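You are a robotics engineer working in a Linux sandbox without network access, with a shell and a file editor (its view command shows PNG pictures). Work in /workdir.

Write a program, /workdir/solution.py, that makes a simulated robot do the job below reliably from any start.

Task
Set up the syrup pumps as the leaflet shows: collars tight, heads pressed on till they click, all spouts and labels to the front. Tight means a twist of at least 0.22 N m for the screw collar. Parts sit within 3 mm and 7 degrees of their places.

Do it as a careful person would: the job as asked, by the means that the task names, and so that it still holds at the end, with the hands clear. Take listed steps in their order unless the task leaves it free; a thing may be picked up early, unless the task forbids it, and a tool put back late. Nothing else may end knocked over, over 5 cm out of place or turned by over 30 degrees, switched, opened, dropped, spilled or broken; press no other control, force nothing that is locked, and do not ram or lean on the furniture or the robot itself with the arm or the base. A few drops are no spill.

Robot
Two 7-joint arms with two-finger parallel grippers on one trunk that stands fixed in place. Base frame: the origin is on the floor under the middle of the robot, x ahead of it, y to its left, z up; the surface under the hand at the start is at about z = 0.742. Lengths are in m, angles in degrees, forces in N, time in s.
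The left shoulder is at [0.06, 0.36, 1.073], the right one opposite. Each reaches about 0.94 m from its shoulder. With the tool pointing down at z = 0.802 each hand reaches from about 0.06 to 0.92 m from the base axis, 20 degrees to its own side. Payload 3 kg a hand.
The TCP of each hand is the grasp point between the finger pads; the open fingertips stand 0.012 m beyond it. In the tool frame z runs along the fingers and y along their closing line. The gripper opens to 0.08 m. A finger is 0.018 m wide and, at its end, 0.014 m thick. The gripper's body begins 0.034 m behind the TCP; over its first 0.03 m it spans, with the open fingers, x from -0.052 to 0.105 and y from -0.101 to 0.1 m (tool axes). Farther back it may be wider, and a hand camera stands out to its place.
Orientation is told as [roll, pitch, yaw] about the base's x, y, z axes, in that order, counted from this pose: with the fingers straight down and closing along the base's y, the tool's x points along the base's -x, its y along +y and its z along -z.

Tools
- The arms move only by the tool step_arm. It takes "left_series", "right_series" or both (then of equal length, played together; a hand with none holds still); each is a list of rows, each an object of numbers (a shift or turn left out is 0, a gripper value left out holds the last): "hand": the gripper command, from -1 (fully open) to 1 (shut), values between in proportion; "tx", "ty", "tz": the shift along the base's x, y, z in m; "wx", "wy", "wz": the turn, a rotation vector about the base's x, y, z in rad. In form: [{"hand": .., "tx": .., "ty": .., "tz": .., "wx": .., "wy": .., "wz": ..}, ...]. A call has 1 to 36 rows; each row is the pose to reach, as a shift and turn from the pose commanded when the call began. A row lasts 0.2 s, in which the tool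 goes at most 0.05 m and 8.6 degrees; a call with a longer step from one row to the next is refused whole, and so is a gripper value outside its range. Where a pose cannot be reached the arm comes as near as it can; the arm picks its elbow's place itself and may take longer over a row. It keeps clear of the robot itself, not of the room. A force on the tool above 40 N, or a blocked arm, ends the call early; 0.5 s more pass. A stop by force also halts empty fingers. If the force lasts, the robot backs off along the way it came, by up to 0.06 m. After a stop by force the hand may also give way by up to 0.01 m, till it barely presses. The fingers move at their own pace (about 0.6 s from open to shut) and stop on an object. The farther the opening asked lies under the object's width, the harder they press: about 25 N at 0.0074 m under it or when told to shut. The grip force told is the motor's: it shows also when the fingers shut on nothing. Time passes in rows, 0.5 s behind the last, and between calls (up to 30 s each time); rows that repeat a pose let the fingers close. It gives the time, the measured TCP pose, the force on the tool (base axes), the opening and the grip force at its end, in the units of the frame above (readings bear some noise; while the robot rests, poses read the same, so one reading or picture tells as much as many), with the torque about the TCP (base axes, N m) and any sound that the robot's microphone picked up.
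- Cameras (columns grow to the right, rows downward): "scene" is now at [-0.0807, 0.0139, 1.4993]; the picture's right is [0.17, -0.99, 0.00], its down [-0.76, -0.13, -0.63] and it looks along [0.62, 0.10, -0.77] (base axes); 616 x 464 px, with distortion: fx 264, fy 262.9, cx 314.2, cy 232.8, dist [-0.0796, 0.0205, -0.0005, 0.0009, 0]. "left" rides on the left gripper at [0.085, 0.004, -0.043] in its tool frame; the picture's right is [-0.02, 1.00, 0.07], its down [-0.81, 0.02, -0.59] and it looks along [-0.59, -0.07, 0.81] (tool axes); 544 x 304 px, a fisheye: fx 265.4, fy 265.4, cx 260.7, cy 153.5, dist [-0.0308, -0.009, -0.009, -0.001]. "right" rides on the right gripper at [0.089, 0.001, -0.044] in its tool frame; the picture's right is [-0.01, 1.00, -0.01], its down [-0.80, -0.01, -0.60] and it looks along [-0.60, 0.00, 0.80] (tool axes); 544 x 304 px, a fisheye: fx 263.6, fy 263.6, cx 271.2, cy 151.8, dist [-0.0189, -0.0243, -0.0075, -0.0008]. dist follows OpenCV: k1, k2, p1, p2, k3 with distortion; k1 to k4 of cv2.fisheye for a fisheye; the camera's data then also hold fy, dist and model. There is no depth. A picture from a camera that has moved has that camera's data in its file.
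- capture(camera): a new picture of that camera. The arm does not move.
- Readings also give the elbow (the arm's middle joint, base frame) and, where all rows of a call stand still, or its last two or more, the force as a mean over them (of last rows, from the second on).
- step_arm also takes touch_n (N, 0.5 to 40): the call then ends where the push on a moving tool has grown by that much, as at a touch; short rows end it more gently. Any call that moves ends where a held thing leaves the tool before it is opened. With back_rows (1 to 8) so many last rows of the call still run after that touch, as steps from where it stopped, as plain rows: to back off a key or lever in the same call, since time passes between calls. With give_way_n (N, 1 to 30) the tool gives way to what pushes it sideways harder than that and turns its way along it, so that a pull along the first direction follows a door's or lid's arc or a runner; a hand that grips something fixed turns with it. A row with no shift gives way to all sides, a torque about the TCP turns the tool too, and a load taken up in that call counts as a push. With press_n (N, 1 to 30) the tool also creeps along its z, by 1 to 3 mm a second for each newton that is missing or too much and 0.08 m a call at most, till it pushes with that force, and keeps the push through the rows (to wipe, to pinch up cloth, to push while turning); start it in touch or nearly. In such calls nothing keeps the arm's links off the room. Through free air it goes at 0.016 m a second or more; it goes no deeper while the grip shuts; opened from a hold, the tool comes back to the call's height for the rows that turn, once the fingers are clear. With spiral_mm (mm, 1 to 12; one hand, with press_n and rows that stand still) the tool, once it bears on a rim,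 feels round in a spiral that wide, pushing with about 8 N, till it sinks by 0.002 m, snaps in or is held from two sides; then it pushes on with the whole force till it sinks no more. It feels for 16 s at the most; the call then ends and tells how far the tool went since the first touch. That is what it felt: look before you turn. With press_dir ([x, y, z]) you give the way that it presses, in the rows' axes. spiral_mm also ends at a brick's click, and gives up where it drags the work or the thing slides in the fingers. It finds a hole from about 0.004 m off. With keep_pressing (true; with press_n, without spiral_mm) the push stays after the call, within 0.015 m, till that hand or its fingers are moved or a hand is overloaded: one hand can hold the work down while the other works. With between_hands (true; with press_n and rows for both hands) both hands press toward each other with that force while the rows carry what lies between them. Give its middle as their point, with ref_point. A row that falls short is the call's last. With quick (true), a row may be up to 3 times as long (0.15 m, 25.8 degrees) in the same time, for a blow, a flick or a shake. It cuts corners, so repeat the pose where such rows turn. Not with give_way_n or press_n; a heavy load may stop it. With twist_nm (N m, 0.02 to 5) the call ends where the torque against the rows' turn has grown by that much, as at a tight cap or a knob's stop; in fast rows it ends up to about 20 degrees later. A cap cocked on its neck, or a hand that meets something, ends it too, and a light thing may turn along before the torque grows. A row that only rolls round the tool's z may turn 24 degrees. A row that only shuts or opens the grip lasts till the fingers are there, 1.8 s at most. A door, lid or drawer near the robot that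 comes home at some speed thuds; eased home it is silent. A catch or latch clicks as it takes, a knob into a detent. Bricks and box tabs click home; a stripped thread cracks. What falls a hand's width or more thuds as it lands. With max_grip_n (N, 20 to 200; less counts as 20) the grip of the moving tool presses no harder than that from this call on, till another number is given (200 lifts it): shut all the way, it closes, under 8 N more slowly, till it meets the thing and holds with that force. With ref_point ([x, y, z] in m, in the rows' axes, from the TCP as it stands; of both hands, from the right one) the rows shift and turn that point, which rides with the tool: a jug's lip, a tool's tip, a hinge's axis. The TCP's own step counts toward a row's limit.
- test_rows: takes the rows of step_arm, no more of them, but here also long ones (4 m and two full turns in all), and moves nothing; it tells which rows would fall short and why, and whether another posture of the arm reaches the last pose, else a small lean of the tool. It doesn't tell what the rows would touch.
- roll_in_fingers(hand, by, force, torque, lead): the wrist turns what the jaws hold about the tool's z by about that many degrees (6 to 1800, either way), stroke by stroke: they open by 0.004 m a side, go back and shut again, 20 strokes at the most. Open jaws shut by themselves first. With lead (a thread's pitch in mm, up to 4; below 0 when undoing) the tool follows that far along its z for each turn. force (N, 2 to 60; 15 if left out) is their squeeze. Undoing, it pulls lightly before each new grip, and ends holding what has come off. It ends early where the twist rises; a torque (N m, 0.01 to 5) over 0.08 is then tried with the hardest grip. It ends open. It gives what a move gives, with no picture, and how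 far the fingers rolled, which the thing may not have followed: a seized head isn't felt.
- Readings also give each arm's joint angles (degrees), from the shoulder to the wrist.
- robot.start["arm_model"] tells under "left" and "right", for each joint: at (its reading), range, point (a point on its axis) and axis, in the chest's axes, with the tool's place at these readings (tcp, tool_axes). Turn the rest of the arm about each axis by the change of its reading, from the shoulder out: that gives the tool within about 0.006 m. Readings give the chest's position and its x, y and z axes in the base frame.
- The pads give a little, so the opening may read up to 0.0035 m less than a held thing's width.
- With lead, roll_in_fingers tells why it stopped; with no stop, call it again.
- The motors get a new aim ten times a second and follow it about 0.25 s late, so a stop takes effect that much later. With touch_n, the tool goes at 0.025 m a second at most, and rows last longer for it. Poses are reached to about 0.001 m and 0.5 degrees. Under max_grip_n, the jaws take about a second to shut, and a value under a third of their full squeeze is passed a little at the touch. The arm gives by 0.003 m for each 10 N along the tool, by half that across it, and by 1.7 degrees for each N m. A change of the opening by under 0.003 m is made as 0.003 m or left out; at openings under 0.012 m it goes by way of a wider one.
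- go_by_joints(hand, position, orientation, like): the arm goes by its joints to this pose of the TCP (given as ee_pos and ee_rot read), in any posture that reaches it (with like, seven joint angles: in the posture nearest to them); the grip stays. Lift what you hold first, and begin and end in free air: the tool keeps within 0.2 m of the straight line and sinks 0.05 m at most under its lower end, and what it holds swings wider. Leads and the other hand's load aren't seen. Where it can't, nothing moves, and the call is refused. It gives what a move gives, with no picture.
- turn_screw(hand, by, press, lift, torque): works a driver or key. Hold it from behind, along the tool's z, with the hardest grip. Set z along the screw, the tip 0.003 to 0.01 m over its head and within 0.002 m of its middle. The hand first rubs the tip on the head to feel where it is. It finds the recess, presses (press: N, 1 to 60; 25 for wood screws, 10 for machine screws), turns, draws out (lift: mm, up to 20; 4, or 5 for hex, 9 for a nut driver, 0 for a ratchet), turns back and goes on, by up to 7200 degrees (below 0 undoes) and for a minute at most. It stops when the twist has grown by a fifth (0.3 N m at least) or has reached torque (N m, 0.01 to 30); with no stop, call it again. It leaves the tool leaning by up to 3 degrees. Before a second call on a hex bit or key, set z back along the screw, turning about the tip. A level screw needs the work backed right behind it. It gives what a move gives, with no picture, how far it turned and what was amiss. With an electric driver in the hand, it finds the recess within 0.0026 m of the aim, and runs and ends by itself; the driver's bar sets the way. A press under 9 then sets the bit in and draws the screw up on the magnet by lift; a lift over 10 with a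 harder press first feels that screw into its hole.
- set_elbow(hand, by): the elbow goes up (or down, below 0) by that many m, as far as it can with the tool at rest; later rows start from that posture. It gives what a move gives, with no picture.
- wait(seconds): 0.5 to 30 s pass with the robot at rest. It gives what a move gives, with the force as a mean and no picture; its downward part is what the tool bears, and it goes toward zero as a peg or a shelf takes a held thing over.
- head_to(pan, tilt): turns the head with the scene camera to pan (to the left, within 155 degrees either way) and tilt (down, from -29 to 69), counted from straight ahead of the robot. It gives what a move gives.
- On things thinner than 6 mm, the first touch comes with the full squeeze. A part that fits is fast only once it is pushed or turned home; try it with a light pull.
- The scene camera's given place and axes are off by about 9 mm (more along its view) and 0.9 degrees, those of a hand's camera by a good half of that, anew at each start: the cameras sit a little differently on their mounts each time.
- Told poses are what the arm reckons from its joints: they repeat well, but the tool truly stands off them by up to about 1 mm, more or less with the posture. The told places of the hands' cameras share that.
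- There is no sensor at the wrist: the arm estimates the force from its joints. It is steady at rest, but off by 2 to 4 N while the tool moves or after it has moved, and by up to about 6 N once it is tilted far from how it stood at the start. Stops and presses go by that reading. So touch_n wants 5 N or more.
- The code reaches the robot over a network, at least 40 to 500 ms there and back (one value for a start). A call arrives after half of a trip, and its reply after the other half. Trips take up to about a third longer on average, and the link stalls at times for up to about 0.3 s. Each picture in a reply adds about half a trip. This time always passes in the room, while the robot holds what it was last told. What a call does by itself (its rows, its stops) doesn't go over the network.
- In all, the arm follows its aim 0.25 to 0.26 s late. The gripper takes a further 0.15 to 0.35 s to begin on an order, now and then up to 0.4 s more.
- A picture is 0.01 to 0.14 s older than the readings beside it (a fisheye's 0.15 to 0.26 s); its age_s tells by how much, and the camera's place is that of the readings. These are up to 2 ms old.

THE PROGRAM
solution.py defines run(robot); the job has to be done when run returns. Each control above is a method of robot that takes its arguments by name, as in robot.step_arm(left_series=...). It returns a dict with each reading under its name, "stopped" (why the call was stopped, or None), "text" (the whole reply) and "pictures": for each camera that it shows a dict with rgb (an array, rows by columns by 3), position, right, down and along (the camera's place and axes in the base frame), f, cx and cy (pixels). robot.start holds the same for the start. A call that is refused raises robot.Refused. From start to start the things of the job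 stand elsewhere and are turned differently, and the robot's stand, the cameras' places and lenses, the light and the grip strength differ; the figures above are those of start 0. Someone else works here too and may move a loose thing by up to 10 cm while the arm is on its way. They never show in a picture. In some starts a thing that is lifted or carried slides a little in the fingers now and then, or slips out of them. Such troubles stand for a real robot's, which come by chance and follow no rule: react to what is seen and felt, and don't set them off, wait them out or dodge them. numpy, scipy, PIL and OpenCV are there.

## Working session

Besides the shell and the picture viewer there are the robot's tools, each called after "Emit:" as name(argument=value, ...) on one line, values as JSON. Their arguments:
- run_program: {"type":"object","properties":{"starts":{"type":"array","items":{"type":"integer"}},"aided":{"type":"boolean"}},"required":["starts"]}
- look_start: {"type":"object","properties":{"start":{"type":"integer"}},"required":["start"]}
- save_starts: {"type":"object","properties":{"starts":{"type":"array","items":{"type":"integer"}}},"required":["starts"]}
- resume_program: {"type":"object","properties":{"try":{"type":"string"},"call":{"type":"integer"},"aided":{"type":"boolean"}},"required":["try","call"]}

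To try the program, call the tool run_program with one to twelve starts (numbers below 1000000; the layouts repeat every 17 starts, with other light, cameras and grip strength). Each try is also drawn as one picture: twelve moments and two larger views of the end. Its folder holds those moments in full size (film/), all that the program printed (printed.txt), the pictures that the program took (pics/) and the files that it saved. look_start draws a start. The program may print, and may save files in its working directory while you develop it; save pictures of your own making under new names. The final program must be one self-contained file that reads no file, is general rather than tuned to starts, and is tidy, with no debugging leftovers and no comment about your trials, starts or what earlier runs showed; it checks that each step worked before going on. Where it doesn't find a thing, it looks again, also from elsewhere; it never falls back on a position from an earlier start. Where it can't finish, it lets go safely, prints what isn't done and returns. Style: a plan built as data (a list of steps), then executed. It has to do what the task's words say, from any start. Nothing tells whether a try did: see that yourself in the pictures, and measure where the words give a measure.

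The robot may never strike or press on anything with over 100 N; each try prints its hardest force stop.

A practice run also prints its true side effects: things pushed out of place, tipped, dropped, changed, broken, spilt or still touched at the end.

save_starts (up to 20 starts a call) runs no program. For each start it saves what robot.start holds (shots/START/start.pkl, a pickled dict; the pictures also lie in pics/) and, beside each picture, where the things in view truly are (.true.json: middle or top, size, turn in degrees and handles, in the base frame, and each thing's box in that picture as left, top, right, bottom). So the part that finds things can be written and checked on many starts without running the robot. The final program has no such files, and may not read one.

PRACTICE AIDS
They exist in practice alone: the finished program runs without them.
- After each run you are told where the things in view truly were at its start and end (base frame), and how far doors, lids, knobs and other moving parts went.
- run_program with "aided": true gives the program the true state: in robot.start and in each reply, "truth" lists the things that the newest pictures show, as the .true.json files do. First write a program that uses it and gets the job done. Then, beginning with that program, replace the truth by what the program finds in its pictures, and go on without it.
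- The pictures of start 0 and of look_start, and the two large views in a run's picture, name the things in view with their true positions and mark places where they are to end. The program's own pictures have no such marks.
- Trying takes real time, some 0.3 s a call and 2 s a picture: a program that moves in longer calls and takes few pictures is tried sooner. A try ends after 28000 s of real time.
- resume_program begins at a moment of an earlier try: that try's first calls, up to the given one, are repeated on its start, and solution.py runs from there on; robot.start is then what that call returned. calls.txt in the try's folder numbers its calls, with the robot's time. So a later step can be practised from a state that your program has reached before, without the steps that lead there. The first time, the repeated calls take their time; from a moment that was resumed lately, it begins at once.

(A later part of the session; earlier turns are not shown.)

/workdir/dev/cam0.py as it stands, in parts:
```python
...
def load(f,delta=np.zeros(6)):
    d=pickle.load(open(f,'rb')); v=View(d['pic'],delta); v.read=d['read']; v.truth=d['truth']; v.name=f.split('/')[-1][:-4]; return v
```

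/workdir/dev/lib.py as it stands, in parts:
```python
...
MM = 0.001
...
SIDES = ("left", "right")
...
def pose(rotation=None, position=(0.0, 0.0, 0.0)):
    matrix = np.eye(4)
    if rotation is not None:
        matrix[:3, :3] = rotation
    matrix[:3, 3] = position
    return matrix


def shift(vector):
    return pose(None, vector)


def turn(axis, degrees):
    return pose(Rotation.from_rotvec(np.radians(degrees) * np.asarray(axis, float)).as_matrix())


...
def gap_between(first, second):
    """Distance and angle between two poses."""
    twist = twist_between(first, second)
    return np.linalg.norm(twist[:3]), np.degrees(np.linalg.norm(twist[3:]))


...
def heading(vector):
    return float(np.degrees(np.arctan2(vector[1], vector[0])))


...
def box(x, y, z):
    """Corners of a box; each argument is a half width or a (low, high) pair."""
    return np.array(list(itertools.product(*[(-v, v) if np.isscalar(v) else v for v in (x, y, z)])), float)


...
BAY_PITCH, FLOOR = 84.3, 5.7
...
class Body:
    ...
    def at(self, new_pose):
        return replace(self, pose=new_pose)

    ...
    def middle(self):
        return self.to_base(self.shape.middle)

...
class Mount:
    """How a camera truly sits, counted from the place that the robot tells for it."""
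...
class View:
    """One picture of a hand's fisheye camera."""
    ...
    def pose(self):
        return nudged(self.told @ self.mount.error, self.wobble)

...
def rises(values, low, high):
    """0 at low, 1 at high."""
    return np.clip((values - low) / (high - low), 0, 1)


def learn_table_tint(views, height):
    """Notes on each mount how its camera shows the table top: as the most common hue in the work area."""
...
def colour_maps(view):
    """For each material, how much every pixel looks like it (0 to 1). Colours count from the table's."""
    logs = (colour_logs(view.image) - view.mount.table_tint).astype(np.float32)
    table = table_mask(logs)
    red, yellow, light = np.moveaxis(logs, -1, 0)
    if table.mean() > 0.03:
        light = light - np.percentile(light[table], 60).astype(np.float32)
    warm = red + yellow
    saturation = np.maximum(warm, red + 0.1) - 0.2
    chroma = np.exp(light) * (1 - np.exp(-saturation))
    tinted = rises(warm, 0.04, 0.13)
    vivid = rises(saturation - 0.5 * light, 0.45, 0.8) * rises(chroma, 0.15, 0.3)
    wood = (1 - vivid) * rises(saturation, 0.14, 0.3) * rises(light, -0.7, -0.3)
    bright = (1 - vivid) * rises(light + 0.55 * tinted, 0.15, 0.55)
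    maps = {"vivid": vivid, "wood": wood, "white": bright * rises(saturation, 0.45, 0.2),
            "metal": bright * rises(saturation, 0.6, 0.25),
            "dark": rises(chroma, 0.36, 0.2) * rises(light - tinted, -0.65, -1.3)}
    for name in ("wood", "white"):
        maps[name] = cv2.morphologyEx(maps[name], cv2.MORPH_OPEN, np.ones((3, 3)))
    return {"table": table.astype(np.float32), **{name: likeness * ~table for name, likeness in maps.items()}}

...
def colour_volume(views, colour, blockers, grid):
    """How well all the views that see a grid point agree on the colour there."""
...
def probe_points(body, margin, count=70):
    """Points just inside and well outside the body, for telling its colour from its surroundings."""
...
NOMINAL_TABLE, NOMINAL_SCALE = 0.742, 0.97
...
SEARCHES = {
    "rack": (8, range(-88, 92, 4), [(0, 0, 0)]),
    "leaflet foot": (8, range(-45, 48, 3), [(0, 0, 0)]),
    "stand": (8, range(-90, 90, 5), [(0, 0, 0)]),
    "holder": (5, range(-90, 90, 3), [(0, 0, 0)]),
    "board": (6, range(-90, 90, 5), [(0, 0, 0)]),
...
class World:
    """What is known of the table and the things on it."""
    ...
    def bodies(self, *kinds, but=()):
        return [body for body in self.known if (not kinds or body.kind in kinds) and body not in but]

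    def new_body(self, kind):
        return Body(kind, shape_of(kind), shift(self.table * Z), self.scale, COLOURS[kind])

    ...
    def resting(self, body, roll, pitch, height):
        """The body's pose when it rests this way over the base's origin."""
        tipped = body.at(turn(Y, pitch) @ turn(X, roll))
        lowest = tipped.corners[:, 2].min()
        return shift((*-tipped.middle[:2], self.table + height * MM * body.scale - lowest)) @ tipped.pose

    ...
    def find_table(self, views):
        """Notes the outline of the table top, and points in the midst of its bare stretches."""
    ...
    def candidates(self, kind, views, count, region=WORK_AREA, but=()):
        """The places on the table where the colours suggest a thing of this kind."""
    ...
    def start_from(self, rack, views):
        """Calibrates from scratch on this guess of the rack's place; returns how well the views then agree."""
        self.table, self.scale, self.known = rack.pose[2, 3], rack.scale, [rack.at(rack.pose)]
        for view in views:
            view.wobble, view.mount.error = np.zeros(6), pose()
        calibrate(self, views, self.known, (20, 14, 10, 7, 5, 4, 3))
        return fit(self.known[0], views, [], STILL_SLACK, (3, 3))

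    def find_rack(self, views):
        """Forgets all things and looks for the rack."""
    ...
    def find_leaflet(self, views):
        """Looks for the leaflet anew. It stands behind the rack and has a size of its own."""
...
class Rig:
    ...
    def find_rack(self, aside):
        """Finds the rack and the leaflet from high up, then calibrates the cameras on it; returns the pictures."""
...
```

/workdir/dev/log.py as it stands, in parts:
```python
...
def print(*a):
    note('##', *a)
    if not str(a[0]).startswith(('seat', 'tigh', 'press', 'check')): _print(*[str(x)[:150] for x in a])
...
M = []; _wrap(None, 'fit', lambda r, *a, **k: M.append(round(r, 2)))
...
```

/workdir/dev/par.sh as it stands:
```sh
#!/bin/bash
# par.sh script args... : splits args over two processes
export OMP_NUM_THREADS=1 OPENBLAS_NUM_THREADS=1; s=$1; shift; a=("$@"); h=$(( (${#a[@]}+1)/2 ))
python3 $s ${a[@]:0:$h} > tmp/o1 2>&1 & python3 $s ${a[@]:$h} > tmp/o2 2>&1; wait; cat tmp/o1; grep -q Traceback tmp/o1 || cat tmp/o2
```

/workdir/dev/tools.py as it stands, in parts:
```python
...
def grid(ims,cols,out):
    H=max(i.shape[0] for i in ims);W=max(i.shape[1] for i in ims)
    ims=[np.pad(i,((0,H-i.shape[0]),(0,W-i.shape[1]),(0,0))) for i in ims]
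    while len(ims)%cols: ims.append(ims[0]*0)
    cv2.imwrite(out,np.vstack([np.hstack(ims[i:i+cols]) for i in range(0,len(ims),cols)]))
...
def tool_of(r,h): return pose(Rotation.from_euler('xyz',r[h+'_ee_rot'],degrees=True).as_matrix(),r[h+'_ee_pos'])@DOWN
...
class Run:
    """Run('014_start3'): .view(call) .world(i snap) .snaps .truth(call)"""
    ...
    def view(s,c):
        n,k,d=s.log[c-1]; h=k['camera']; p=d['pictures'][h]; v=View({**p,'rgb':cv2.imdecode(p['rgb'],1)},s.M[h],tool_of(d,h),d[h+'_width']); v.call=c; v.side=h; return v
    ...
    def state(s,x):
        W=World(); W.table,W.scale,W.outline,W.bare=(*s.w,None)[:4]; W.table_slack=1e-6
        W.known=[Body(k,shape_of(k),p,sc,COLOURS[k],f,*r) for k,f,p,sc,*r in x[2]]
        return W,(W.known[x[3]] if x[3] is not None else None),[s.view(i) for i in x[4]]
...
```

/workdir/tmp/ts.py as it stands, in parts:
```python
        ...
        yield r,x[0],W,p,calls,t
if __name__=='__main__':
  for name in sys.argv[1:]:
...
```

View /workdir/tmp/a.png

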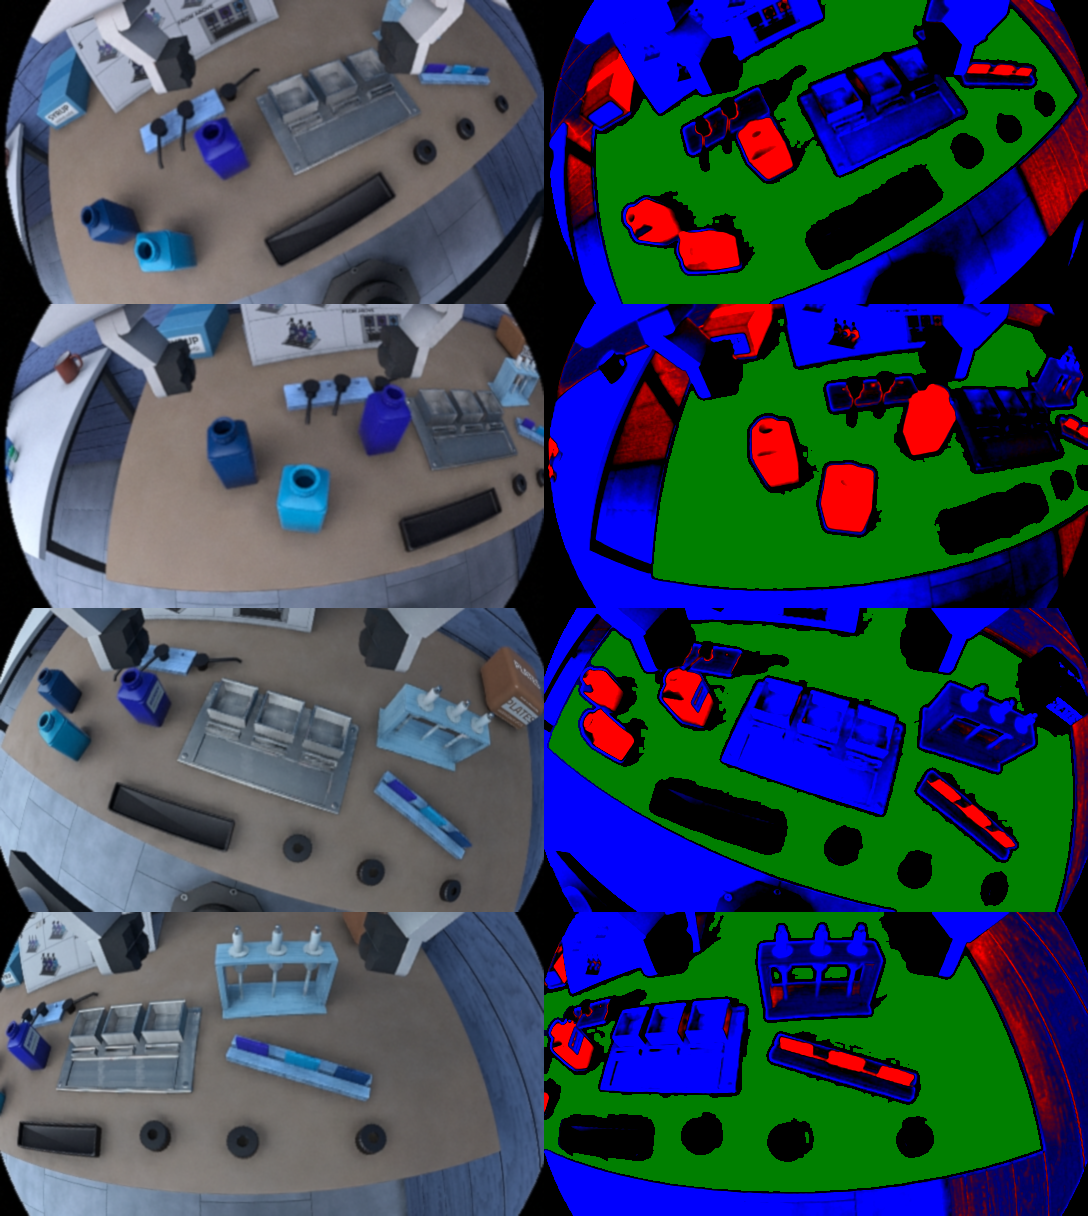

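```bash
cd /workdir && cat src/30_fit.py; cat tmp/tsv.py; dev/p <<'E'
W,_,_=Run('031_start37').at(200); b=W.bodies('rack')[0]; print('true',b.middle,heading(b.pose[:3,0]),b.scale,W.table)
r=Run('038_start71'); V=[r.view(c) for c in (3,5,8,10)]
for m in r.M.values(): m.error=pose(); m.known=False
learn_table_tint(V,NOMINAL_TABLE)
W=World(); W.find_table(V)
for rack in W.candidates('rack',V,10):
    m=[round(W.start_from(rack.at(p),V),2) for p in (rack.pose@turn(Z,180),rack.pose)]; print(rack.middle.round(3),round(heading(rack.pose[:3,0])),m,W.known[0].middle.round(3),round(W.scale,3))
E
```

```text
# ---------------------------------------------------------------------------------------------- edge fitting

@dataclass
class Edges:
    """Points on a body's edges as one picture shows them."""
    points: np.ndarray      # in the base frame
    pixels: np.ndarray
    normals: np.ndarray     # across the edge in the picture, outward on an outline
    gains: np.ndarray       # pixels along the normal for each m that the point moves
    outline: np.ndarray     # whether the body ends here


def visible_edges(body, view, others, inner=False, limit=260):
    """Points on the body's outline and, if asked, on its inner edges."""
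    shape, eye = body.shape, view.eye
    sight = body.to_model(eye) - shape.edge_points
    facing = np.einsum("nij,nj->ni", shape.edge_normals, sight) > 0
    sharp = np.einsum("ni,ni->n", shape.edge_normals[:, 0], shape.edge_normals[:, 1]) < 0.5
    rim = facing[:, 0] != facing[:, 1]
    chosen = np.flatnonzero(rim | (sharp & facing[:, 0] & inner))
    outward = unit(shape.edge_normals[chosen].sum(1)) @ body.pose[:3, :3].T
    points = body.to_base(shape.edge_points[chosen])
    across = unit(np.cross(shape.edge_directions[chosen] @ body.pose[:3, :3].T, points - eye))
    across *= np.where(np.einsum("ni,ni->n", across, outward) < 0, -1, 1)[:, None]
    probes = points + 0.4 * MM * np.where(rim[chosen, None], across, outward)
    own = body.entry(eye, probes)
    keep = np.flatnonzero(own > 1 if inner else np.isinf(own))
    keep = keep[view.unhidden(probes[keep] + 1.5 * MM * unit(eye - probes[keep]), others, 0.5 * MM,
                              fingers=body is not view.pads)]
    keep = keep[::len(keep) // (limit * (3 if inner else 1)) + 1]
    points, across = points[keep], across[keep]
    pixels = view.project(points)[0]
    slopes = (view.project(points[:, None] + 0.1 * MM * np.eye(3))[0] - pixels[:, None]) / (0.1 * MM)
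    along = np.einsum("nij,ni->nj", slopes, np.cross(across, points - eye))
    normals = unit(along[:, ::-1] * (1, -1))
    normals *= np.where(np.einsum("nij,ni,nj->n", slopes, across, normals) < 0, -1, 1)[:, None]
    return Edges(points, pixels, normals, np.einsum("nij,nj->ni", slopes, normals), np.isinf(own[keep]))


def match_edges(body, view, edges, reach):
    """How many pixels along its normal each edge lies in the picture, and how clear it is there (0 to 1)."""
    steps = np.arange(-reach - 2.0, reach + 2.1, 0.5)
    line = edges.pixels[:, None] + steps[:, None] * edges.normals[:, None]
    aside = 1.5 * (edges.normals[:, ::-1] * (1, -1))[:, None]
    profile = sum(view.sample(view.light, line + side * aside) for side in (-1, 0, 1)) / 3
    change = np.linalg.norm(profile[:, 4:-2] - profile[:, 2:-4], axis=-1)
    before, peak, after = change[:, :-2], change[:, 1:-1], change[:, 2:]
    logs = np.log(profile ** (1 / GAMMA) + 25)
    contrast = np.linalg.norm(logs[:, 6:-2] - logs[:, 2:-6], axis=-1)
    own = view.sample(view.colours[body.colour] - view.colours["table"], line)
    if body.colour == "dark":
        own = 0.3 * own - logs @ (-1, 0.7, 2)
    right_way = np.where(edges.outline[:, None], np.clip(0.4 + 1.2 * (own[:, :-8] - own[:, 8:]), 0.1, 1), 1)
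    merit = ((peak >= before) & (peak > after)) * right_way * contrast ** 2 / (contrast ** 2 + 0.09 ** 2)
    offsets = steps[4:-4]
    best = np.argmax(merit ** 2 * contrast ** 0.3 * np.exp(-(offsets / reach) ** 2), axis=1)
    at = np.arange(len(best)), best
    bend = np.minimum(before[at] - 2 * peak[at] + after[at], -1e-6)
    return offsets[best] + np.clip(0.25 * (before[at] - after[at]) / bend, -0.5, 0.5), merit[at]


def edge_equations(body, view, others, reach):
    """Edges, their offsets in the picture, and robust weights."""
    inner = body.kind in ("rack", "trough") and reach <= 3
    edges = visible_edges(body, view, [other for other in others if other is not body], inner)
    offsets, merit = match_edges(body, view, edges, reach)
    return edges, offsets, merit / (1 + (offsets / (0.3 * reach)) ** 2)


def motion_rows(edges, pivot):
    """How each edge offset answers to a twist about the pivot."""
    return np.hstack([edges.gains, np.cross(edges.points - pivot, edges.gains)])


def fit(body, views, others, slack, reaches, stray=0.6 * MM):
    """Moves the body onto its edges in the views; returns the share of its visible edges that they confirm.

    slack is how far each part of a twist may be expected to go (or their covariance), and stray how far the body
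    may seem to lie off in a single view."""
    start, strays, confirmed = body.pose, np.zeros((len(views), 3)), 0.0
    prior = np.eye(6 + strays.size) / stray ** 2
    prior[:6, :6] = np.linalg.inv(np.diag(np.square(slack)) if np.ndim(slack) == 1 else slack)
    for reach in reaches:
        normal, pull = prior.copy(), prior @ np.r_[twist_between(body.pose, start), -strays.ravel()]
        seen = confirmed = 0.0
        for i, view in enumerate(views):
            edges, offsets, weights = edge_equations(body.at(shift(strays[i]) @ body.pose), view, others, reach)
            rows = np.hstack([motion_rows(edges, body.pose[:3, 3]), edges.gains])
            where = np.r_[:6, 6 + 3 * i:9 + 3 * i]
            normal[np.ix_(where, where)] += EDGE_TRUST * rows.T @ (rows * weights[:, None])
            pull[where] += EDGE_TRUST * rows.T @ (offsets * weights)
            seen, confirmed = seen + len(weights), confirmed + weights.sum()
        step = np.linalg.solve(normal, pull)
        body.pose, strays = nudged(body.pose, step[:6]), strays + step[6:].reshape(-1, 3)
        confirmed /= max(seen, 12)
    return confirmed


def calibrate(world, views, bodies, reaches):
    """Fits the bodies' places, the kit's scale, the table's height and the cameras' mounts to all views at once.

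    Each hand's own finger pads help, since they are where the tool is."""
    mounts = list({id(view.mount): view.mount for view in views}.values())
    column = {id(thing): 2 + 6 * i for i, thing in enumerate([*mounts, *views, *bodies])}
    size = 2 + 6 * len(column)

    def block(thing):
        return column[id(thing)] + np.arange(6)

    for reach in reaches:
        normal, pull = np.zeros((size, size)), np.zeros(size)
        normal[[0, 1], [0, 1]] = 1 / np.square([0.03, world.table_slack])
        priors = [(m, MOUNT_SLACK, twist_between(m.error, pose())) for m in mounts]
        priors += [(view, WOBBLE_SLACK, -view.wobble) for view in views]
        priors += [(body, LEVEL_SLACK, np.zeros(6)) for body in bodies]
        for thing, slack, wish in priors:
            normal[block(thing), block(thing)] += 1 / slack ** 2
            pull[block(thing)] += wish / slack ** 2
        for view, body in itertools.product(views, bodies):
            edges, offsets, weights = edge_equations(body, view, world.bodies(), reach)
            camera = -motion_rows(edges, view.eye)
            growth = np.einsum("ni,ni->n", edges.gains, edges.points - (*body.pose[:2, 3], world.table))
            rows = np.column_stack([growth, edges.gains[:, 2], camera @ np.kron(np.eye(2), view.told[:3, :3]),
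                                    camera, motion_rows(edges, body.pose[:3, 3])])
            where = np.r_[0, 1, block(view.mount), block(view), block(body)]
            normal[np.ix_(where, where)] += EDGE_TRUST * rows.T @ (rows * weights[:, None])
            pull[where] += EDGE_TRUST * rows.T @ (offsets * weights)
        for view in (view for view in views if view.pads):
            edges, offsets, weights = edge_equations(view.pads, view, [], reach + 2)
            rows, where = -motion_rows(edges, view.eye), block(view.mount)
            offsets, rows = offsets + rows @ view.wobble, rows @ np.kron(np.eye(2), view.told[:3, :3])
            normal[np.ix_(where, where)] += PAD_TRUST * rows.T @ (rows * weights[:, None])
            pull[where] += PAD_TRUST * rows.T @ (offsets * weights)
        step = np.linalg.solve(normal, pull)
        world.resize(1 + step[0], step[1])
        for mount in mounts:
            mount.error = nudged(mount.error, step[block(mount)])
        for view in views:
            view.wobble = view.wobble + step[block(view)]
        for body in bodies:
            body.pose = nudged(body.pose, step[block(body)] * (1, 1, 0, 0, 0, 1))


EDGE_TRUST, PAD_TRUST = 0.25, 0.08
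MOUNT_SLACK = np.array([4 * MM] * 3 + [0.008] * 3)
WOBBLE_SLACK = np.array([0.3 * MM] * 3 + [0.0008] * 3)
LEVEL_SLACK = np.array([10 * MM, 10 * MM, 0.01 * MM, 1e-4, 1e-4, 0.3])
FREE_SLACK = np.array([10 * MM, 10 * MM, 3 * MM, 0.15, 0.15, 0.3])
STILL_SLACK = np.array([0.8 * MM, 0.8 * MM, 0.01 * MM, 1e-4, 1e-4, 0.012])
NEAR, FAR = (4, 3, 3, 2, 2), (15, 11, 8, 6, 4, 3, 2, 2)


import sys; sys.path.insert(0,'/workdir/dev')
from tools import *
for name in sys.argv[1:]:
    r=Run(name); s=[x for x in r.snaps if x[1]=='survey'][0]; W,_,_=r.state(s); old={b.kind:b for b in W.known}
    V=[r.view(c) for c in r.caps if c<=s[0]]; T=[t for c in r.caps if c<=s[0] for t in r.truth(c) or []]
    calibrate(W,V,W.bodies('rack'),(3,3,2,2)); W.known=W.bodies('rack','leaflet')
    for k in INVENTORY: W.gather(k,V)
    out=[f'{k} {len(W.bodies(k))}' for k in INVENTORY if len(W.bodies(k))!=INVENTORY[k]]
    for b in W.known[2:]:
        if b.kind in SEATS:
            e=err(b,T)
            if np.abs(e[:3]).max()>2.5 or abs(e[4])>5: out.append(f'{b.kind} {e.round(0)}')
        else:
            d,a=gap_between(b.pose,old[b.kind].pose) if b.kind in old else (1,1)
            if d>.003 or 3<a<177: out.append(f'{b.kind} changed {d*1e3:.0f} {a:.0f} (old tilt {angle_between(old.get(b.kind,b).pose[:3,2],Z):.0f})')
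    print(name,out,flush=True)
true [0.60537298 0.00211338 0.76616741] 1.369902496435004 0.986136672027038 0.7475786875398605
[0.928 0.428 0.76 ] -88 [np.float64(0.17), np.float64(0.18)] [0.928 0.417 0.765] 0.806
[0.968 0.204 0.76 ] 76 [np.float64(0.28), np.float64(0.25)] [0.945 0.225 0.797] 0.963
[0.896 0.308 0.76 ] 0 [np.float64(0.32), np.float64(0.3)] [0.904 0.309 0.776] 1.016
[ 0.584 -0.012  0.76 ] -20 [np.float64(0.2), np.float64(0.22)] [ 0.59  -0.003  0.76 ] 0.964
[0.6   0.068 0.76 ] -84 [np.float64(0.18), np.float64(0.17)] [0.58  0.068 0.765] 0.879
[ 0.816 -0.404  0.76 ] 32 [np.float64(0.32), np.float64(0.24)] [ 0.802 -0.385  0.773] 0.841
[0.784 0.236 0.76 ] -76 [np.float64(0.18), np.float64(0.15)] [0.777 0.234 0.77 ] 0.951
[0.776 0.284 0.76 ] -68 [np.float64(0.18), np.float64(0.17)] [0.777 0.28  0.764] 0.865
[ 0.8   -0.332  0.76 ] 40 [np.float64(0.29), np.float64(0.24)] [ 0.763 -0.316  0.775] 0.901
[0.992 0.02  0.76 ] 80 [np.float64(0.27), np.float64(0.28)] [0.977 0.044 0.79 ] 0.893
```

```bash
cd /workdir && grep -n "metal" src/*.py; cat > tmp/tr.py <<'E'
import sys; sys.path.insert(0,'/workdir/dev')
from tools import *
import lib,os
if not os.path.exists('tmp/ov.pkl'):
    D={}
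    for f in sorted(glob.glob('runs/0[1-9]*/log.pkl')):
        name=f.split('/')[1]; n=int(name.split('start')[1])
        try:
            r=Run(name); s=[x for x in r.snaps if x[1] in('survey','step')]
            if r.log[0][0]=='wait' or len(r.caps)<4: continue
            b=r.state(s[0])[0].bodies('rack')[0] if s else None
            D[n]=(name,[(r.log[c-1][1]['camera'],r.log[c-1][2]) for c in r.caps[:4]],b and b.pose)
        except Exception as e: print(name,repr(e)[:50])
    for n,(name,v,p) in D.items():
        if p is None: D[n]=(name,v,[q for m,(_,_,q) in D.items() if m%17==n%17 and q is not None][-1])
    pickle.dump(D,open('tmp/ov.pkl','wb'))
D=pickle.load(open('tmp/ov.pkl','rb'))
def views(n):
    M={h:Mount() for h in SIDES}
    return [View({**d['pictures'][h],'rgb':cv2.imdecode(d['pictures'][h]['rgb'],1)},M[h],tool_of(d,h),d[h+'_width']) for h,d in D[n][1]]
if __name__=='__main__':
  import inspect; src=inspect.getsource(lib.colour_maps)
  for arg in sys.argv[1:]:
    if arg!='now': exec(src.replace('"metal": bright *',f'"metal": (1 - vivid) * rises(light + 0.55 * tinted, {arg}) *'),lib.__dict__)
    out=[]; E=[]
    for n in sorted(D):
        V=views(n); learn_table_tint(V,NOMINAL_TABLE); W=World(); W.find_table(V); C=W.candidates('rack',V,10)
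        g=[(np.linalg.norm((c.pose-D[n][2])[:2,3])*1e3,gap_between(c.pose,D[n][2])[1]) for c in C]; i=int(np.argmin([d+2*a for d,a in g])); E.append(g[i])
        if i>4 or g[i][0]+2*g[i][1]>25: out.append(f'{n}:#{i} {g[i][0]:.0f}/{g[i][1]:.0f}')
    print(arg,len(D),np.median(E,0).round(1),out,flush=True)
E
timeout 280 python3 tmp/tr.py; timeout 290 dev/par.sh tmp/tr.py now -0.1,0.25 -0.35,0.05 -0.6,-0.2
```

```text
src/10_models.py:10:COLOURS = {"rack": "metal", "leaflet": "metal", "leaflet foot": "metal", "stand": "wood", "holder": "wood",
src/20_camera.py:87:LOOKS_LIKE = {"rack": ("white", "metal"), "leaflet": ("white", "metal", "wood", "dark")}
src/25_colour.py:53:            "metal": bright * rises(saturation, 0.6, 0.25),
now 53 [9.7 1.7] ['12:#2 40/2', '13:#0 19/5', '42:#0 19/4', '50:#0 18/5', '54:#5 14/1', '55:#1 23/14', '58:#1 25/1', '61:#0 18/6', '70:#0 34/4', '71:#3 26/21', '72:#1 16/14', '75:#0 25/1']
-0.1,0.25 53 [9.5 1.3] ['1:#0 36/3', '4:#0 23/2', '12:#0 32/2', '16:#0 32/1', '42:#0 19/4', '55:#0 31/2', '61:#0 25/14', '75:#0 9/9']
-0.35,0.05 53 [8.5 1.4] ['0:#0 58/1', '12:#0 25/6', '55:#0 15/10', '61:#0 22/10', '72:#1 21/6']
-0.6,-0.2 53 [12.1  1.7] ['0:#0 55/1', '1:#0 35/3', '12:#0 25/2', '16:#0 23/1', '38:#0 8/10', '44:#0 47/26', '51:#0 21/3', '53:#0 18/8', '55:#0 20/2', '58:#0 16/13', '61:#0 40/26', '72:#0 21/6']
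```

```bash
cd /workdir && dev/e <<'E'
sub('25','''    bright = (1 - vivid) * rises(light + 0.55 * tinted, 0.15, 0.55)
    maps = {"vivid": vivid, "wood": wood, "white": bright * rises(saturation, 0.45, 0.2),
            "metal": bright * rises(saturation, 0.6, 0.25),
''','''    maps = {"vivid": vivid, "wood": wood,
            "white": (1 - vivid) * rises(light + 0.55 * tinted, 0.15, 0.55) * rises(saturation, 0.45, 0.2),
            "metal": (1 - vivid) * rises(light + 0.55 * tinted, -0.25, 0.15) * rises(saturation, 0.6, 0.25),
''')
sub('40','''        merits = {rack.at(place): self.start_from(rack.at(place), views)
                  for rack in self.candidates("rack", views, 10) for place in (rack.pose, rack.pose @ turn(Z, 180))}
''','''        guesses = self.candidates("rack", views, 10)
        guesses += [rack.at(rack.pose @ shift(x * MM * X) @ turn(Z, yaw))
                    for rack in guesses[:4] for x in (-36, -12, 12, 36) for yaw in (-12, 0, 12)]
        guesses += [rack.at(rack.pose @ turn(Z, 180)) for rack in guesses[:10]]
        merits = {rack: self.start_from(rack, views) for rack in guesses}
''')
E
cat > tmp/tr2.py <<'E'
import sys; sys.path.insert(0,'/workdir/tmp'); A=sys.argv[1:]
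from tr import *
for n in sorted(D)[int(A[0])::2]:
    V=views(n); W=World(); R=[]; old=W.start_from
    def sf(r,v):
        m=old(r,v); R.append((m,*gap_between(W.known[0].pose,D[n][2]))); return m
    W.start_from=sf; t=time.process_time()
    try: W.find_rack(V)
    except Trouble as e: print(n,e)
    R=np.array(R); ok=(R[:,1]<.012)&(R[:,2]<3); W.find_leaflet(V)
    print(f'{n}:{R[ok,0].max(initial=0):.2f}/{R[~ok,0].max():.2f}x{ok.sum()}'+('' if ok[-1] else ' BAD %.0f %.0f'%(R[-1,1]*1e3,R[-1,2]))+('' if W.bodies('leaflet') else ' NOLEAF'),end=' ',flush=True)
print('cpu',time.process_time()-t)
E
timeout 570 dev/par.sh tmp/tr2.py 0 1
```

```text
0:0.50/0.31x9 2:0.55/0.34x9 4:0.53/0.30x10 6:0.55/0.32x10 8:0.56/0.38x10 10:0.55/0.38x8 12:0.54/0.44x7 14:0.55/0.30x9 16:0.53/0.32x10 19:0.55/0.34x8 37:0.54/0.34x10 39:0.52/0.38x9 41:0.49/0.35x10 43:0.56/0.35x9 45:0.50/0.32x11 47:0.57/0.35x9 49:0.57/0.37x10 51:0.56/0.38x9 53:0.50/0.31x9 55:0.53/0.30x10 58:0.50/0.35x10 61:0.51/0.28x4 69:0.56/0.38x11 71:0.57/0.34x10 73:0.52/0.30x10 75:0.53/0.31x13 77:0.50/0.37x9 cpu 8.565507604000004
1:0.56/0.43x6 3:0.58/0.31x12 5:0.54/0.35x10 7:0.50/0.30x11 9:0.54/0.39x9 11:0.48/0.30x9 NOLEAF 13:0.58/0.37x9 15:0.51/0.37x8 18:0.56/0.40x10 33:0.57/0.34x10 38:0.55/0.33x10 40:0.47/0.31x9 42:0.55/0.32x10 44:0.57/0.35x8 46:0.53/0.32x10 48:0.59/0.33x11 50:0.53/0.34x8 52:0.56/0.40x7 54:0.56/0.34x11 57:0.50/0.30x9 60:0.51/0.33x9 68:0.57/0.39x10 70:0.49/0.33x9 72 the rack is not in sight
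72:0.00/0.37x0 BAD 86 1 74:0.53/0.31x11 76:0.52/0.35x10 cpu 10.521051736000004
```

```bash
cd /workdir && python3 - <<'E'
import sys; sys.path.insert(0,'/workdir/tmp')
from tr import *
ims=[]
for n in (72,0):
    V=views(n); learn_table_tint(V,NOMINAL_TABLE); W=World(); W.find_table(V)
    print(D[n][2][:2,3].round(3),round(heading(D[n][2][:3,0])),[(b.middle[:2].round(3).tolist(),round(heading(b.pose[:3,0]))) for b in W.candidates('rack',V,10)])
    g=np.stack(np.meshgrid(np.arange(1.05,.25,-.002),np.arange(.6,-.6,-.002),[.75],indexing='ij'),-1)[:,:,0].astype(np.float32)
    ims.append(np.uint8(255*np.dstack([colour_volume(V,'metal',[],g)]*3).clip(0,1)))
grid(ims,2,'tmp/a.png')
E
```

```text
[ 0.527 -0.109] -10 [([0.52, -0.172], 0), ([0.512, -0.044], -76), ([0.856, -0.124], -4), ([0.872, 0.044], 0), ([0.856, -0.004], -8), ([0.904, -0.156], 0), ([0.904, -0.204], 0), ([0.768, 0.148], -80), ([0.872, 0.164], -80), ([0.896, 0.412], -20)]
[0.607 0.033] -9 [([0.592, -0.02], -8), ([0.6, 0.028], -8), ([0.6, 0.1], -88), ([0.92, 0.156], -4), ([0.928, 0.3], 0), ([0.936, 0.364], -76), ([0.936, 0.244], 0), ([0.992, 0.196], 80), ([0.576, 0.74], -24), ([0.672, -0.276], 68)]
```

View /workdir/tmp/a.png

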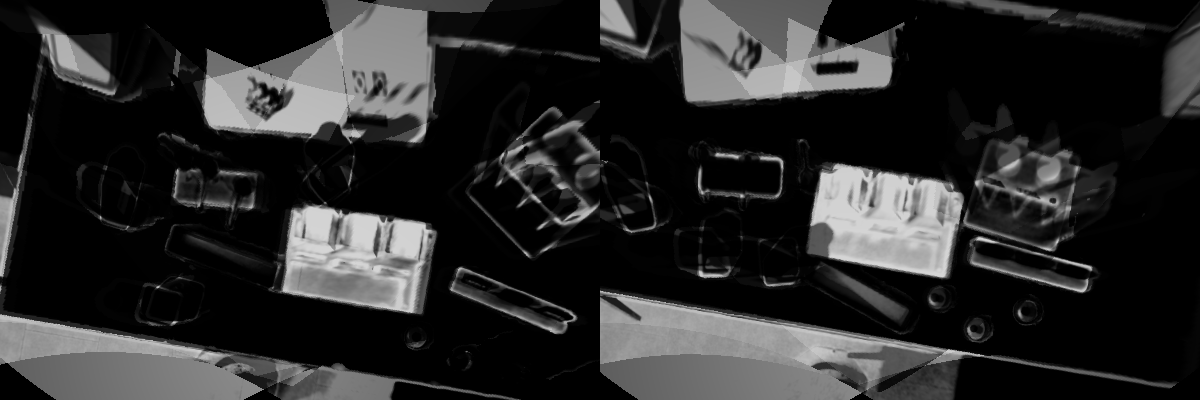

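```bash
cd /workdir && sed -n 1,22p src/10_models.py; sed -n 75,88p src/20_camera.py
```

```text
# ---------------------------------------------------------------------------------------------- models
# Each part is drawn as it sits in the finished station: its foot at z = 0 and its front toward -x.

BAY_PITCH, FLOOR = 84.3, 5.7
POCKET_X, SLOT_X, TRAY_X = 42.2, -8.6, -51.0
POCKET_TOP, SLOT_TOP, TRAY_TOP = 37.7, 18.2, 10.2
BAYS = (BAY_PITCH, 0.0, -BAY_PITCH)
FINGERTIP, PALM = 12.0, 34.0
STAND_PITCH, STAND_FOOT, HOLDER_FOOT = 58.5, 6.3, 5.0
COLOURS = {"rack": "metal", "leaflet": "metal", "leaflet foot": "metal", "stand": "wood", "holder": "wood",
           "board": "wood", "bottle": "vivid", "plate": "vivid", "stem": "white", "trough": "dark",
           "collar": "dark", "head": "dark"}


@lru_cache(None)
def shape_of(kind):
    if kind == "rack":
        pieces = [box(74, 132, (0, 5)), box(82.8, 140.3, (4.8, FLOOR)),
                  *walls(TRAY_X, 0, 31, 114.4, 3, (FLOOR, TRAY_TOP))]
        for y in BAYS:
            pieces += walls(POCKET_X, y, 33.2, 33.2, 2.7, (FLOOR, POCKET_TOP))
            pieces += walls(SLOT_X, y, 6.1, 30, 2.2, (FLOOR, SLOT_TOP))
                   np.linalg.norm(piece - self.eye, axis=1).max(), piece)
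                  for body in [*bodies, self.fingers] for piece in map(body.to_base, body.shape.pieces)]
        for distance, piece in sorted(pieces, key=lambda entry: -entry[0]):
            if np.ptp(piece, axis=0).max() > 0.2:
                piece = np.linspace(piece[:, None], piece[None], 7).reshape(-1, 3)
                piece = piece[unit(piece - self.eye) @ self.pose[:3, 2] > 0.2]
            pixels, inside = self.project(piece)
            if inside.any():
                cv2.fillConvexPoly(depth, cv2.convexHull(pixels.round().astype(np.int32)), float(distance))
        return cv2.erode(depth, np.ones((5, 5) if self.mount.known else (31, 31)))


LOOKS_LIKE = {"rack": ("white", "metal"), "leaflet": ("white", "metal", "wood", "dark")}
```

```bash
cd /workdir && dev/e <<'E'
sub('10','''COLOURS = {"rack": "metal", "leaflet": "metal", "leaflet foot": "metal", "stand": "wood", "holder": "wood",
           "board": "wood", "bottle": "vivid", "plate": "vivid", "stem": "white", "trough": "dark",
''','''COLOURS = {"rack": "metal", "rack foot": "metal", "leaflet": "metal", "leaflet foot": "metal", "stand": "wood",
           "holder": "wood", "board": "wood", "bottle": "vivid", "plate": "vivid", "stem": "white", "trough": "dark",
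''')
sub('10','''        "leaflet foot": (''','''        "rack foot": ([box(82.8, 140.3, (0, FLOOR))], 8.0),
        "leaflet foot": (''')
sub('40','''    "rack": (8, range(-88, 92, 4), [(0, 0, 0)]),''','''    "rack foot": (8, range(-88, 92, 4), [(0, 0, 0)]),''')
sub('40','''self.candidates("rack", views, 10)''','''self.candidates("rack foot", views, 10)''')
E
sed -i "s/candidates('rack',/candidates('rack foot',/; s/src.replace('\"metal\": bright \*',f'\"metal\": (1 - vivid) \* rises(light + 0.55 \* tinted, {arg}) \*')/src.replace('-0.25, 0.15',arg)/" tmp/tr.py; grep -c "src.replace('-0.25" tmp/tr.py; timeout 290 dev/par.sh tmp/tr.py now 0.15,0.55 -0.1,0.25 -0.6,-0.2
```

```text
1
now 53 [9.4 1.4] ['0:#0 26/5', '2:#0 13/8', '15:#0 22/20', '19:#0 14/8', '55:#0 18/10', '70:#0 17/4', '72:#0 17/10']
0.15,0.55 53 [9.6 1.3] ['1:#0 40/15', '33:#0 23/1', '52:#0 20/17']
-0.1,0.25 53 [9.4 1.4] ['0:#0 18/9', '2:#0 13/8', '33:#0 23/1', '52:#0 48/3', '72:#0 17/10']
-0.6,-0.2 53 [12.5  1.7] ['0:#1 40/11', '1:#4 41/3', '2:#0 29/4', '4:#0 12/10', '7:#0 21/13', '11:#0 45/1', '12:#0 14/6', '14:#0 52/6', '15:#0 37/0', '18:#0 24/3', '19:#0 49/8', '44:#0 21/10', '51:#0 9/9', '52:#0 48/9', '53:#0 24/8', '55:#0 20/10', '68:#0 17/9', '69:#0 32/3', '70:#0 47/4', '72:#0 18/10']
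```

```bash
cd /workdir && sed -n '/^class Shape/,/^@dataclass/p' src/00_geometry.py; dev/p <<'E'
W=World()
for k in ('rack foot','rack','trough','plate','holder','board','leaflet foot'):
    b=W.new_body(k); b.pose=W.resting(b,0,0,0); i,a=probe_points(b,max(6*MM,1.7*SEARCHES.get(k,(8,))[0]*MM)); h=b.shape.high*b.scale
    print(k,len(b.shape.skin),len(np.unique(a,axis=0)),[(a[:,0]>h[0]).sum(),(a[:,0]<-h[0]).sum(),(a[:,1]>h[1]).sum(),(a[:,1]<-h[1]).sum()],i.mean(0).round(3))
E
```

```text
class Shape:
    """A union of convex pieces, with points along its edges and points on its surface."""

    def __init__(self, pieces, spacing=3.0):
        pieces = [np.asarray(piece, float) * MM for piece in pieces]
        hulls = [ConvexHull(piece) for piece in pieces]
        faces = [np.unique(hull.equations.round(7) + 0.0, axis=0) for hull in hulls]
        self.pieces, self.corners = pieces, np.vstack(pieces)
        self.low, self.high = self.corners.min(0), self.corners.max(0)
        self.middle = (self.low + self.high) / 2
        self.radius = np.linalg.norm(self.corners - self.middle, axis=1).max()
        self.centre = np.average([piece.mean(0) for piece in pieces], 0, [hull.volume for hull in hulls])
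        self.planes = np.vstack(faces).astype(np.float32)
        self.starts = np.cumsum([0] + [len(planes) for planes in faces[:-1]])
        edges = np.vstack([self._edge_samples(hull, spacing * MM) for hull in hulls])
        edges = edges[self.distance(edges[:, 0] + 0.2 * MM * unit(edges[:, 2] + edges[:, 3])) > 0]
        self.edge_points, self.edge_directions, self.edge_normals = edges[:, 0], edges[:, 1], edges[:, 2:]
        skin = np.vstack([self._face_samples(*both, max(spacing, 3.0) * MM) for both in zip(pieces, faces)])
        skin = skin[self.distance(skin[:, 0] + 0.2 * MM * skin[:, 1]) > 0]
        self.skin, self.skin_normals = skin[:, 0], skin[:, 1]
        cloud = np.vstack([self.edge_points, self.skin])
        self.cloud = cloud[np.unique(np.round(cloud / (spacing * MM)), axis=0, return_index=True)[1]]

    @staticmethod
    def _edge_samples(hull, spacing):
        """Rows of point, direction and the normals of the two faces that meet there."""
        edges = {}
        for face, (corners, neighbours) in enumerate(zip(hull.simplices, hull.neighbors)):
            for opposite, other in enumerate(neighbours):
                normals = hull.equations[[face, other], :3]
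                if normals[0] @ normals[1] < 0.9999:
                    edges[tuple(sorted(np.delete(corners, opposite)))] = normals
        rows = []
        for ends, normals in sorted(edges.items()):
            start, end = hull.points[list(ends)]
            count = max(1, int(np.linalg.norm(end - start) / spacing + 0.37))
            direction = unit(end - start)
            rows += [[start + (end - start) * (i + 0.5) / count, direction, *normals] for i in range(count)]
        return np.array(rows)

    @staticmethod
    def _face_samples(corners, planes, spacing):
        """Rows of point and normal."""
        rows = []
        for plane in planes:
            own = corners[np.abs(corners @ plane[:3] + plane[3]) < 1e-6]
            middle = own.mean(0)
            axes = np.linalg.svd(own - middle)[2][:2]
            counts = (np.abs((own - middle) @ axes.T).max(0) / spacing).astype(int)
            grid = np.stack(np.meshgrid(*[np.arange(-n, n + 1) for n in counts]), -1).reshape(-1, 2)
            points = middle + spacing * grid @ axes
            points = points[(points @ planes[:, :3].T + planes[:, 3]).max(1) < 1e-6]
            rows.append(np.stack([points, np.broadcast_to(plane[:3], points.shape)], 1))
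        return np.vstack(rows)

    @cached_property
    def resting_faces(self):
        """The planes on which the shape can lie, as rows of normal and offset from its centre."""
        faces = ConvexHull(self.corners - self.centre).equations
        under_centre = -faces[:, :3] * faces[:, 3:]
        return faces[(under_centre @ faces[:, :3].T + faces[:, 3]).max(1) < 0.02 * MM]

    def distance(self, points):
        """A lower bound on the distance of each point from the shape, negative inside."""
        heights = self.planes[:, :3] @ points.T.astype(np.float32) + self.planes[:, 3:]
        return np.min([piece.max(0) for piece in np.split(heights, self.starts[1:])], axis=0)

    def entry(self, eye, points, margin=0.0):
        """Where each ray from the eye enters the shape, as a share of the way to its point (inf: nowhere)."""
        room = (margin - self.planes[:, :3] @ eye - self.planes[:, 3]).astype(np.float32)[:, None]
        speed = self.planes[:, :3] @ (points - eye).T.astype(np.float32)
        share = room / np.where(np.abs(speed) < 1e-9, np.float32(1e-9), speed)
        enters = np.split(np.where(speed <= -1e-9, share, np.float32(0)), self.starts[1:])
        leaves = np.split(np.where(speed > -1e-9, share, np.float32(np.inf)), self.starts[1:])
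        enter, leave = np.array([e.max(0) for e in enters]), np.array([e.min(0) for e in leaves])
        return np.where(enter < leave, enter, np.inf).min(0)


def box(x, y, z):
    """Corners of a box; each argument is a half width or a (low, high) pair."""
    return np.array(list(itertools.product(*[(-v, v) if np.isscalar(v) else v for v in (x, y, z)])), float)


def lathe(*rings, sides=24):
    """A solid of revolution about z from (radius, height) pairs."""
    angles = np.arange(sides) * 2 * np.pi / sides
    return np.array([[r * np.cos(a), r * np.sin(a), z] for r, z in rings for a in angles])


def rounded_square(*rings):
    """A solid from level squares with round corners, given as (half width, corner radius, height)."""
    arc = np.radians([0, 30, 60, 90])
    return np.array([[sx * (half - r + r * np.cos(a)), sy * (half - r + r * np.sin(a)), z]
                     for half, r, z in rings for sx in (-1, 1) for sy in (-1, 1) for a in arc])


def rod(start, end, radius):
    along = np.subtract(end, start, dtype=float)
    return apply(shift(start) @ swing(Z, along), lathe((radius, 0), (radius, np.linalg.norm(along)), sides=12))


def walls(x, y, half_x, half_y, thickness, heights):
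    """Four walls round a rectangle with these outer half widths."""
    long = [box((s * half_x, s * (half_x - thickness)), half_y, heights) for s in (-1, 1)]
    short = [box(half_x, (s * half_y, s * (half_y - thickness)), heights) for s in (-1, 1)]
    return [wall + (x, y, 0) for wall in long + short]


rack foot 1582 50 [np.int64(23), np.int64(19), np.int64(13), np.int64(15)] [-0.007 -0.004  0.745]
rack 7438 57 [np.int64(20), np.int64(29), np.int64(7), np.int64(14)] [0.004 0.015 0.754]
trough 2798 66 [np.int64(29), np.int64(32), np.int64(5), np.int64(4)] [-0.002  0.012  0.749]
plate 502 63 [np.int64(35), np.int64(33), np.int64(1), np.int64(1)] [0.    0.003 0.762]
holder 1584 61 [np.int64(31), np.int64(35), np.int64(3), np.int64(1)] [-0.    -0.02   0.749]
board 1070 60 [np.int64(26), np.int64(24), np.int64(10), np.int64(10)] [-0.002 -0.005  0.75 ]
leaflet foot 646 50 [np.int64(0), np.int64(0), np.int64(2), np.int64(1)] [-0.001  0.015  0.745]
```

```bash
cd /workdir && python3 - <<'E'
import sys; sys.path.insert(0,'/workdir/tmp')
from tr import *
ims=[]
for n in (15,72,0):
    V=views(n); learn_table_tint(V,NOMINAL_TABLE); W=World(); W.find_table(V); c=W.candidates('rack foot',V,10)[0]; T=D[n][2]
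    g=np.stack(np.meshgrid(T[0,3]+np.arange(.2,-.2,-.001),T[1,3]+np.arange(.2,-.2,-.001),[.7435],indexing='ij'),-1)[:,:,0].astype(np.float32)
    im=np.uint8(255*np.dstack([colour_volume(V,'metal',[],g)]*3).clip(0,1))
    for pts,col in zip(probe_points(c,.0136),((0,255,0),(0,0,255))):
        for p in pts: cv2.circle(im,(int(200-(p[1]-T[1,3])*1e3),int(200-(p[0]-T[0,3])*1e3)),2,col,-1)
    ims.append(im); t=c.at(pose(T[:3,:3],(*T[:2,3],.742)))
    print(n,T[2,3],[[round(float(colour_volume(V,'metal',[],p).mean()),2) for p in probe_points(b,.0136)] for b in (c,t)])
grid(ims,3,'tmp/a.png')
E
```

```text
15 0.7313674113887061 [[0.42, 0.05], [0.39, 0.04]]
72 0.7319063918684464 [[0.67, 0.23], [0.66, 0.31]]
0 0.7421131057657604 [[0.7, 0.25], [0.73, 0.26]]
```

View /workdir/tmp/a.png

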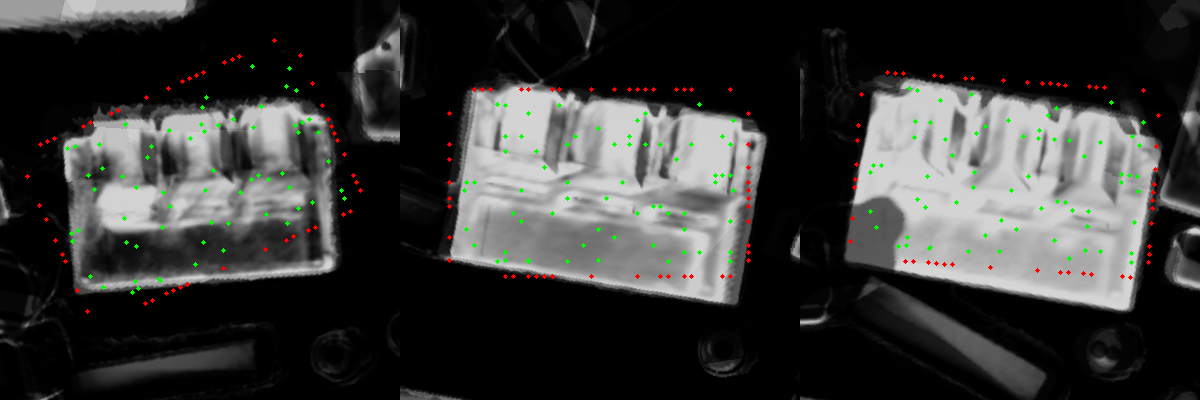

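```bash
cd /workdir && for s in "92, 150" "100, 156"; do sed -i "s/\"rack foot\": (\[box([0-9., ]*, (0, FLOOR))\]/\"rack foot\": ([box($s, (0, FLOOR))]/" src/10_models.py; dev/build.sh dev/log.py; echo $s; timeout 280 dev/par.sh tmp/tr.py now -0.1,0.25 -0.4,0 -0.6,-0.2; done
```

```text
92, 150
now 53 [14.6  2.5] ['5:#0 21/4', '6:#0 32/2', '13:#0 19/9', '14:#0 30/2', '16:#0 40/5', '19:#0 17/4', '40:#0 20/10', '41:#0 32/7', '47:#0 30/7', '49:#0 16/8', '50:#0 34/3', '57:#0 22/2', '58:#0 32/7', '69:#0 26/3', '73:#0 18/8', '74:#0 20/6', '75:#0 24/1']
-0.1,0.25 53 [15.2  2.4] ['5:#0 25/4', '6:#0 29/6', '10:#0 14/6', '13:#0 19/9', '14:#0 30/2', '16:#0 42/1', '33:#0 24/1', '40:#0 22/2', '41:#0 32/7', '42:#0 26/0', '45:#0 22/5', '47:#0 30/7', '49:#0 24/4', '50:#0 31/11', '57:#0 22/2', '58:#0 32/7', '69:#0 26/3', '73:#0 18/8', '74:#0 20/6', '75:#0 32/1', '77:#0 15/7']
-0.4,0 53 [15.   2.3] ['3:#0 25/1', '5:#0 18/4', '13:#0 19/9', '14:#0 30/2', '16:#0 39/3', '19:#0 17/4', '40:#0 21/2', '47:#0 30/3', '49:#0 16/8', '50:#0 34/3', '57:#0 22/2', '58:#0 24/1', '69:#0 20/3', '75:#0 24/1']
-0.6,-0.2 53 [14.1  1.7] ['3:#0 25/1', '5:#0 18/4', '8:#0 19/4', '14:#0 30/2', '16:#0 39/3', '47:#0 28/3', '50:#0 31/3', '52:#0 44/1', '57:#0 25/2', '58:#0 24/1', '75:#0 24/1']
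100, 156
now 53 [15.9  1.7] ['1:#0 27/1', '3:#0 29/3', '5:#0 32/0', '6:#0 29/2', '7:#0 16/7', '8:#0 22/4', '13:#0 12/11', '14:#0 30/2', '16:#0 35/1', '18:#0 14/7', '38:#0 19/6', '40:#0 26/2', '41:#0 26/3', '47:#0 35/1', '49:#0 27/0', '50:#0 30/3', '57:#0 20/6', '75:#0 27/1', '76:#0 18/4']
-0.1,0.25 53 [17.6  1.8] ['1:#0 27/1', '5:#0 32/0', '7:#0 27/3', '8:#0 22/4', '11:#0 21/5', '13:#0 12/11', '14:#0 25/2', '15:#0 24/4', '16:#0 28/5', '18:#0 14/7', '38:#0 19/6', '40:#0 26/2', '41:#0 26/3', '44:#0 24/2', '47:#0 35/1', '49:#0 27/0', '50:#0 31/3', '52:#0 25/1', '57:#0 20/6', '58:#0 28/5', '69:#0 15/7', '75:#0 27/1', '76:#0 25/0']
-0.4,0 53 [15.   2.2] ['1:#0 24/3', '5:#0 32/0', '6:#0 28/2', '9:#0 23/5', '13:#0 6/11', '14:#0 24/2', '15:#0 26/0', '16:#0 35/1', '40:#0 26/2', '47:#0 23/11', '49:#0 27/0', '50:#0 30/3', '58:#0 28/3', '75:#0 27/1']
-0.6,-0.2 53 [15.3  2.5] ['1:#0 24/3', '5:#0 25/0', '6:#0 25/2', '13:#0 6/11', '14:#0 24/2', '15:#0 20/4', '16:#0 31/5', '40:#0 21/2', '42:#0 28/0', '44:#0 13/10', '47:#0 39/3', '49:#0 27/0', '50:#0 31/7', '57:#0 26/2', '58:#0 28/3', '60:#0 18/5', '61:#0 7/10', '73:#0 20/4', '75:#0 27/1']
```

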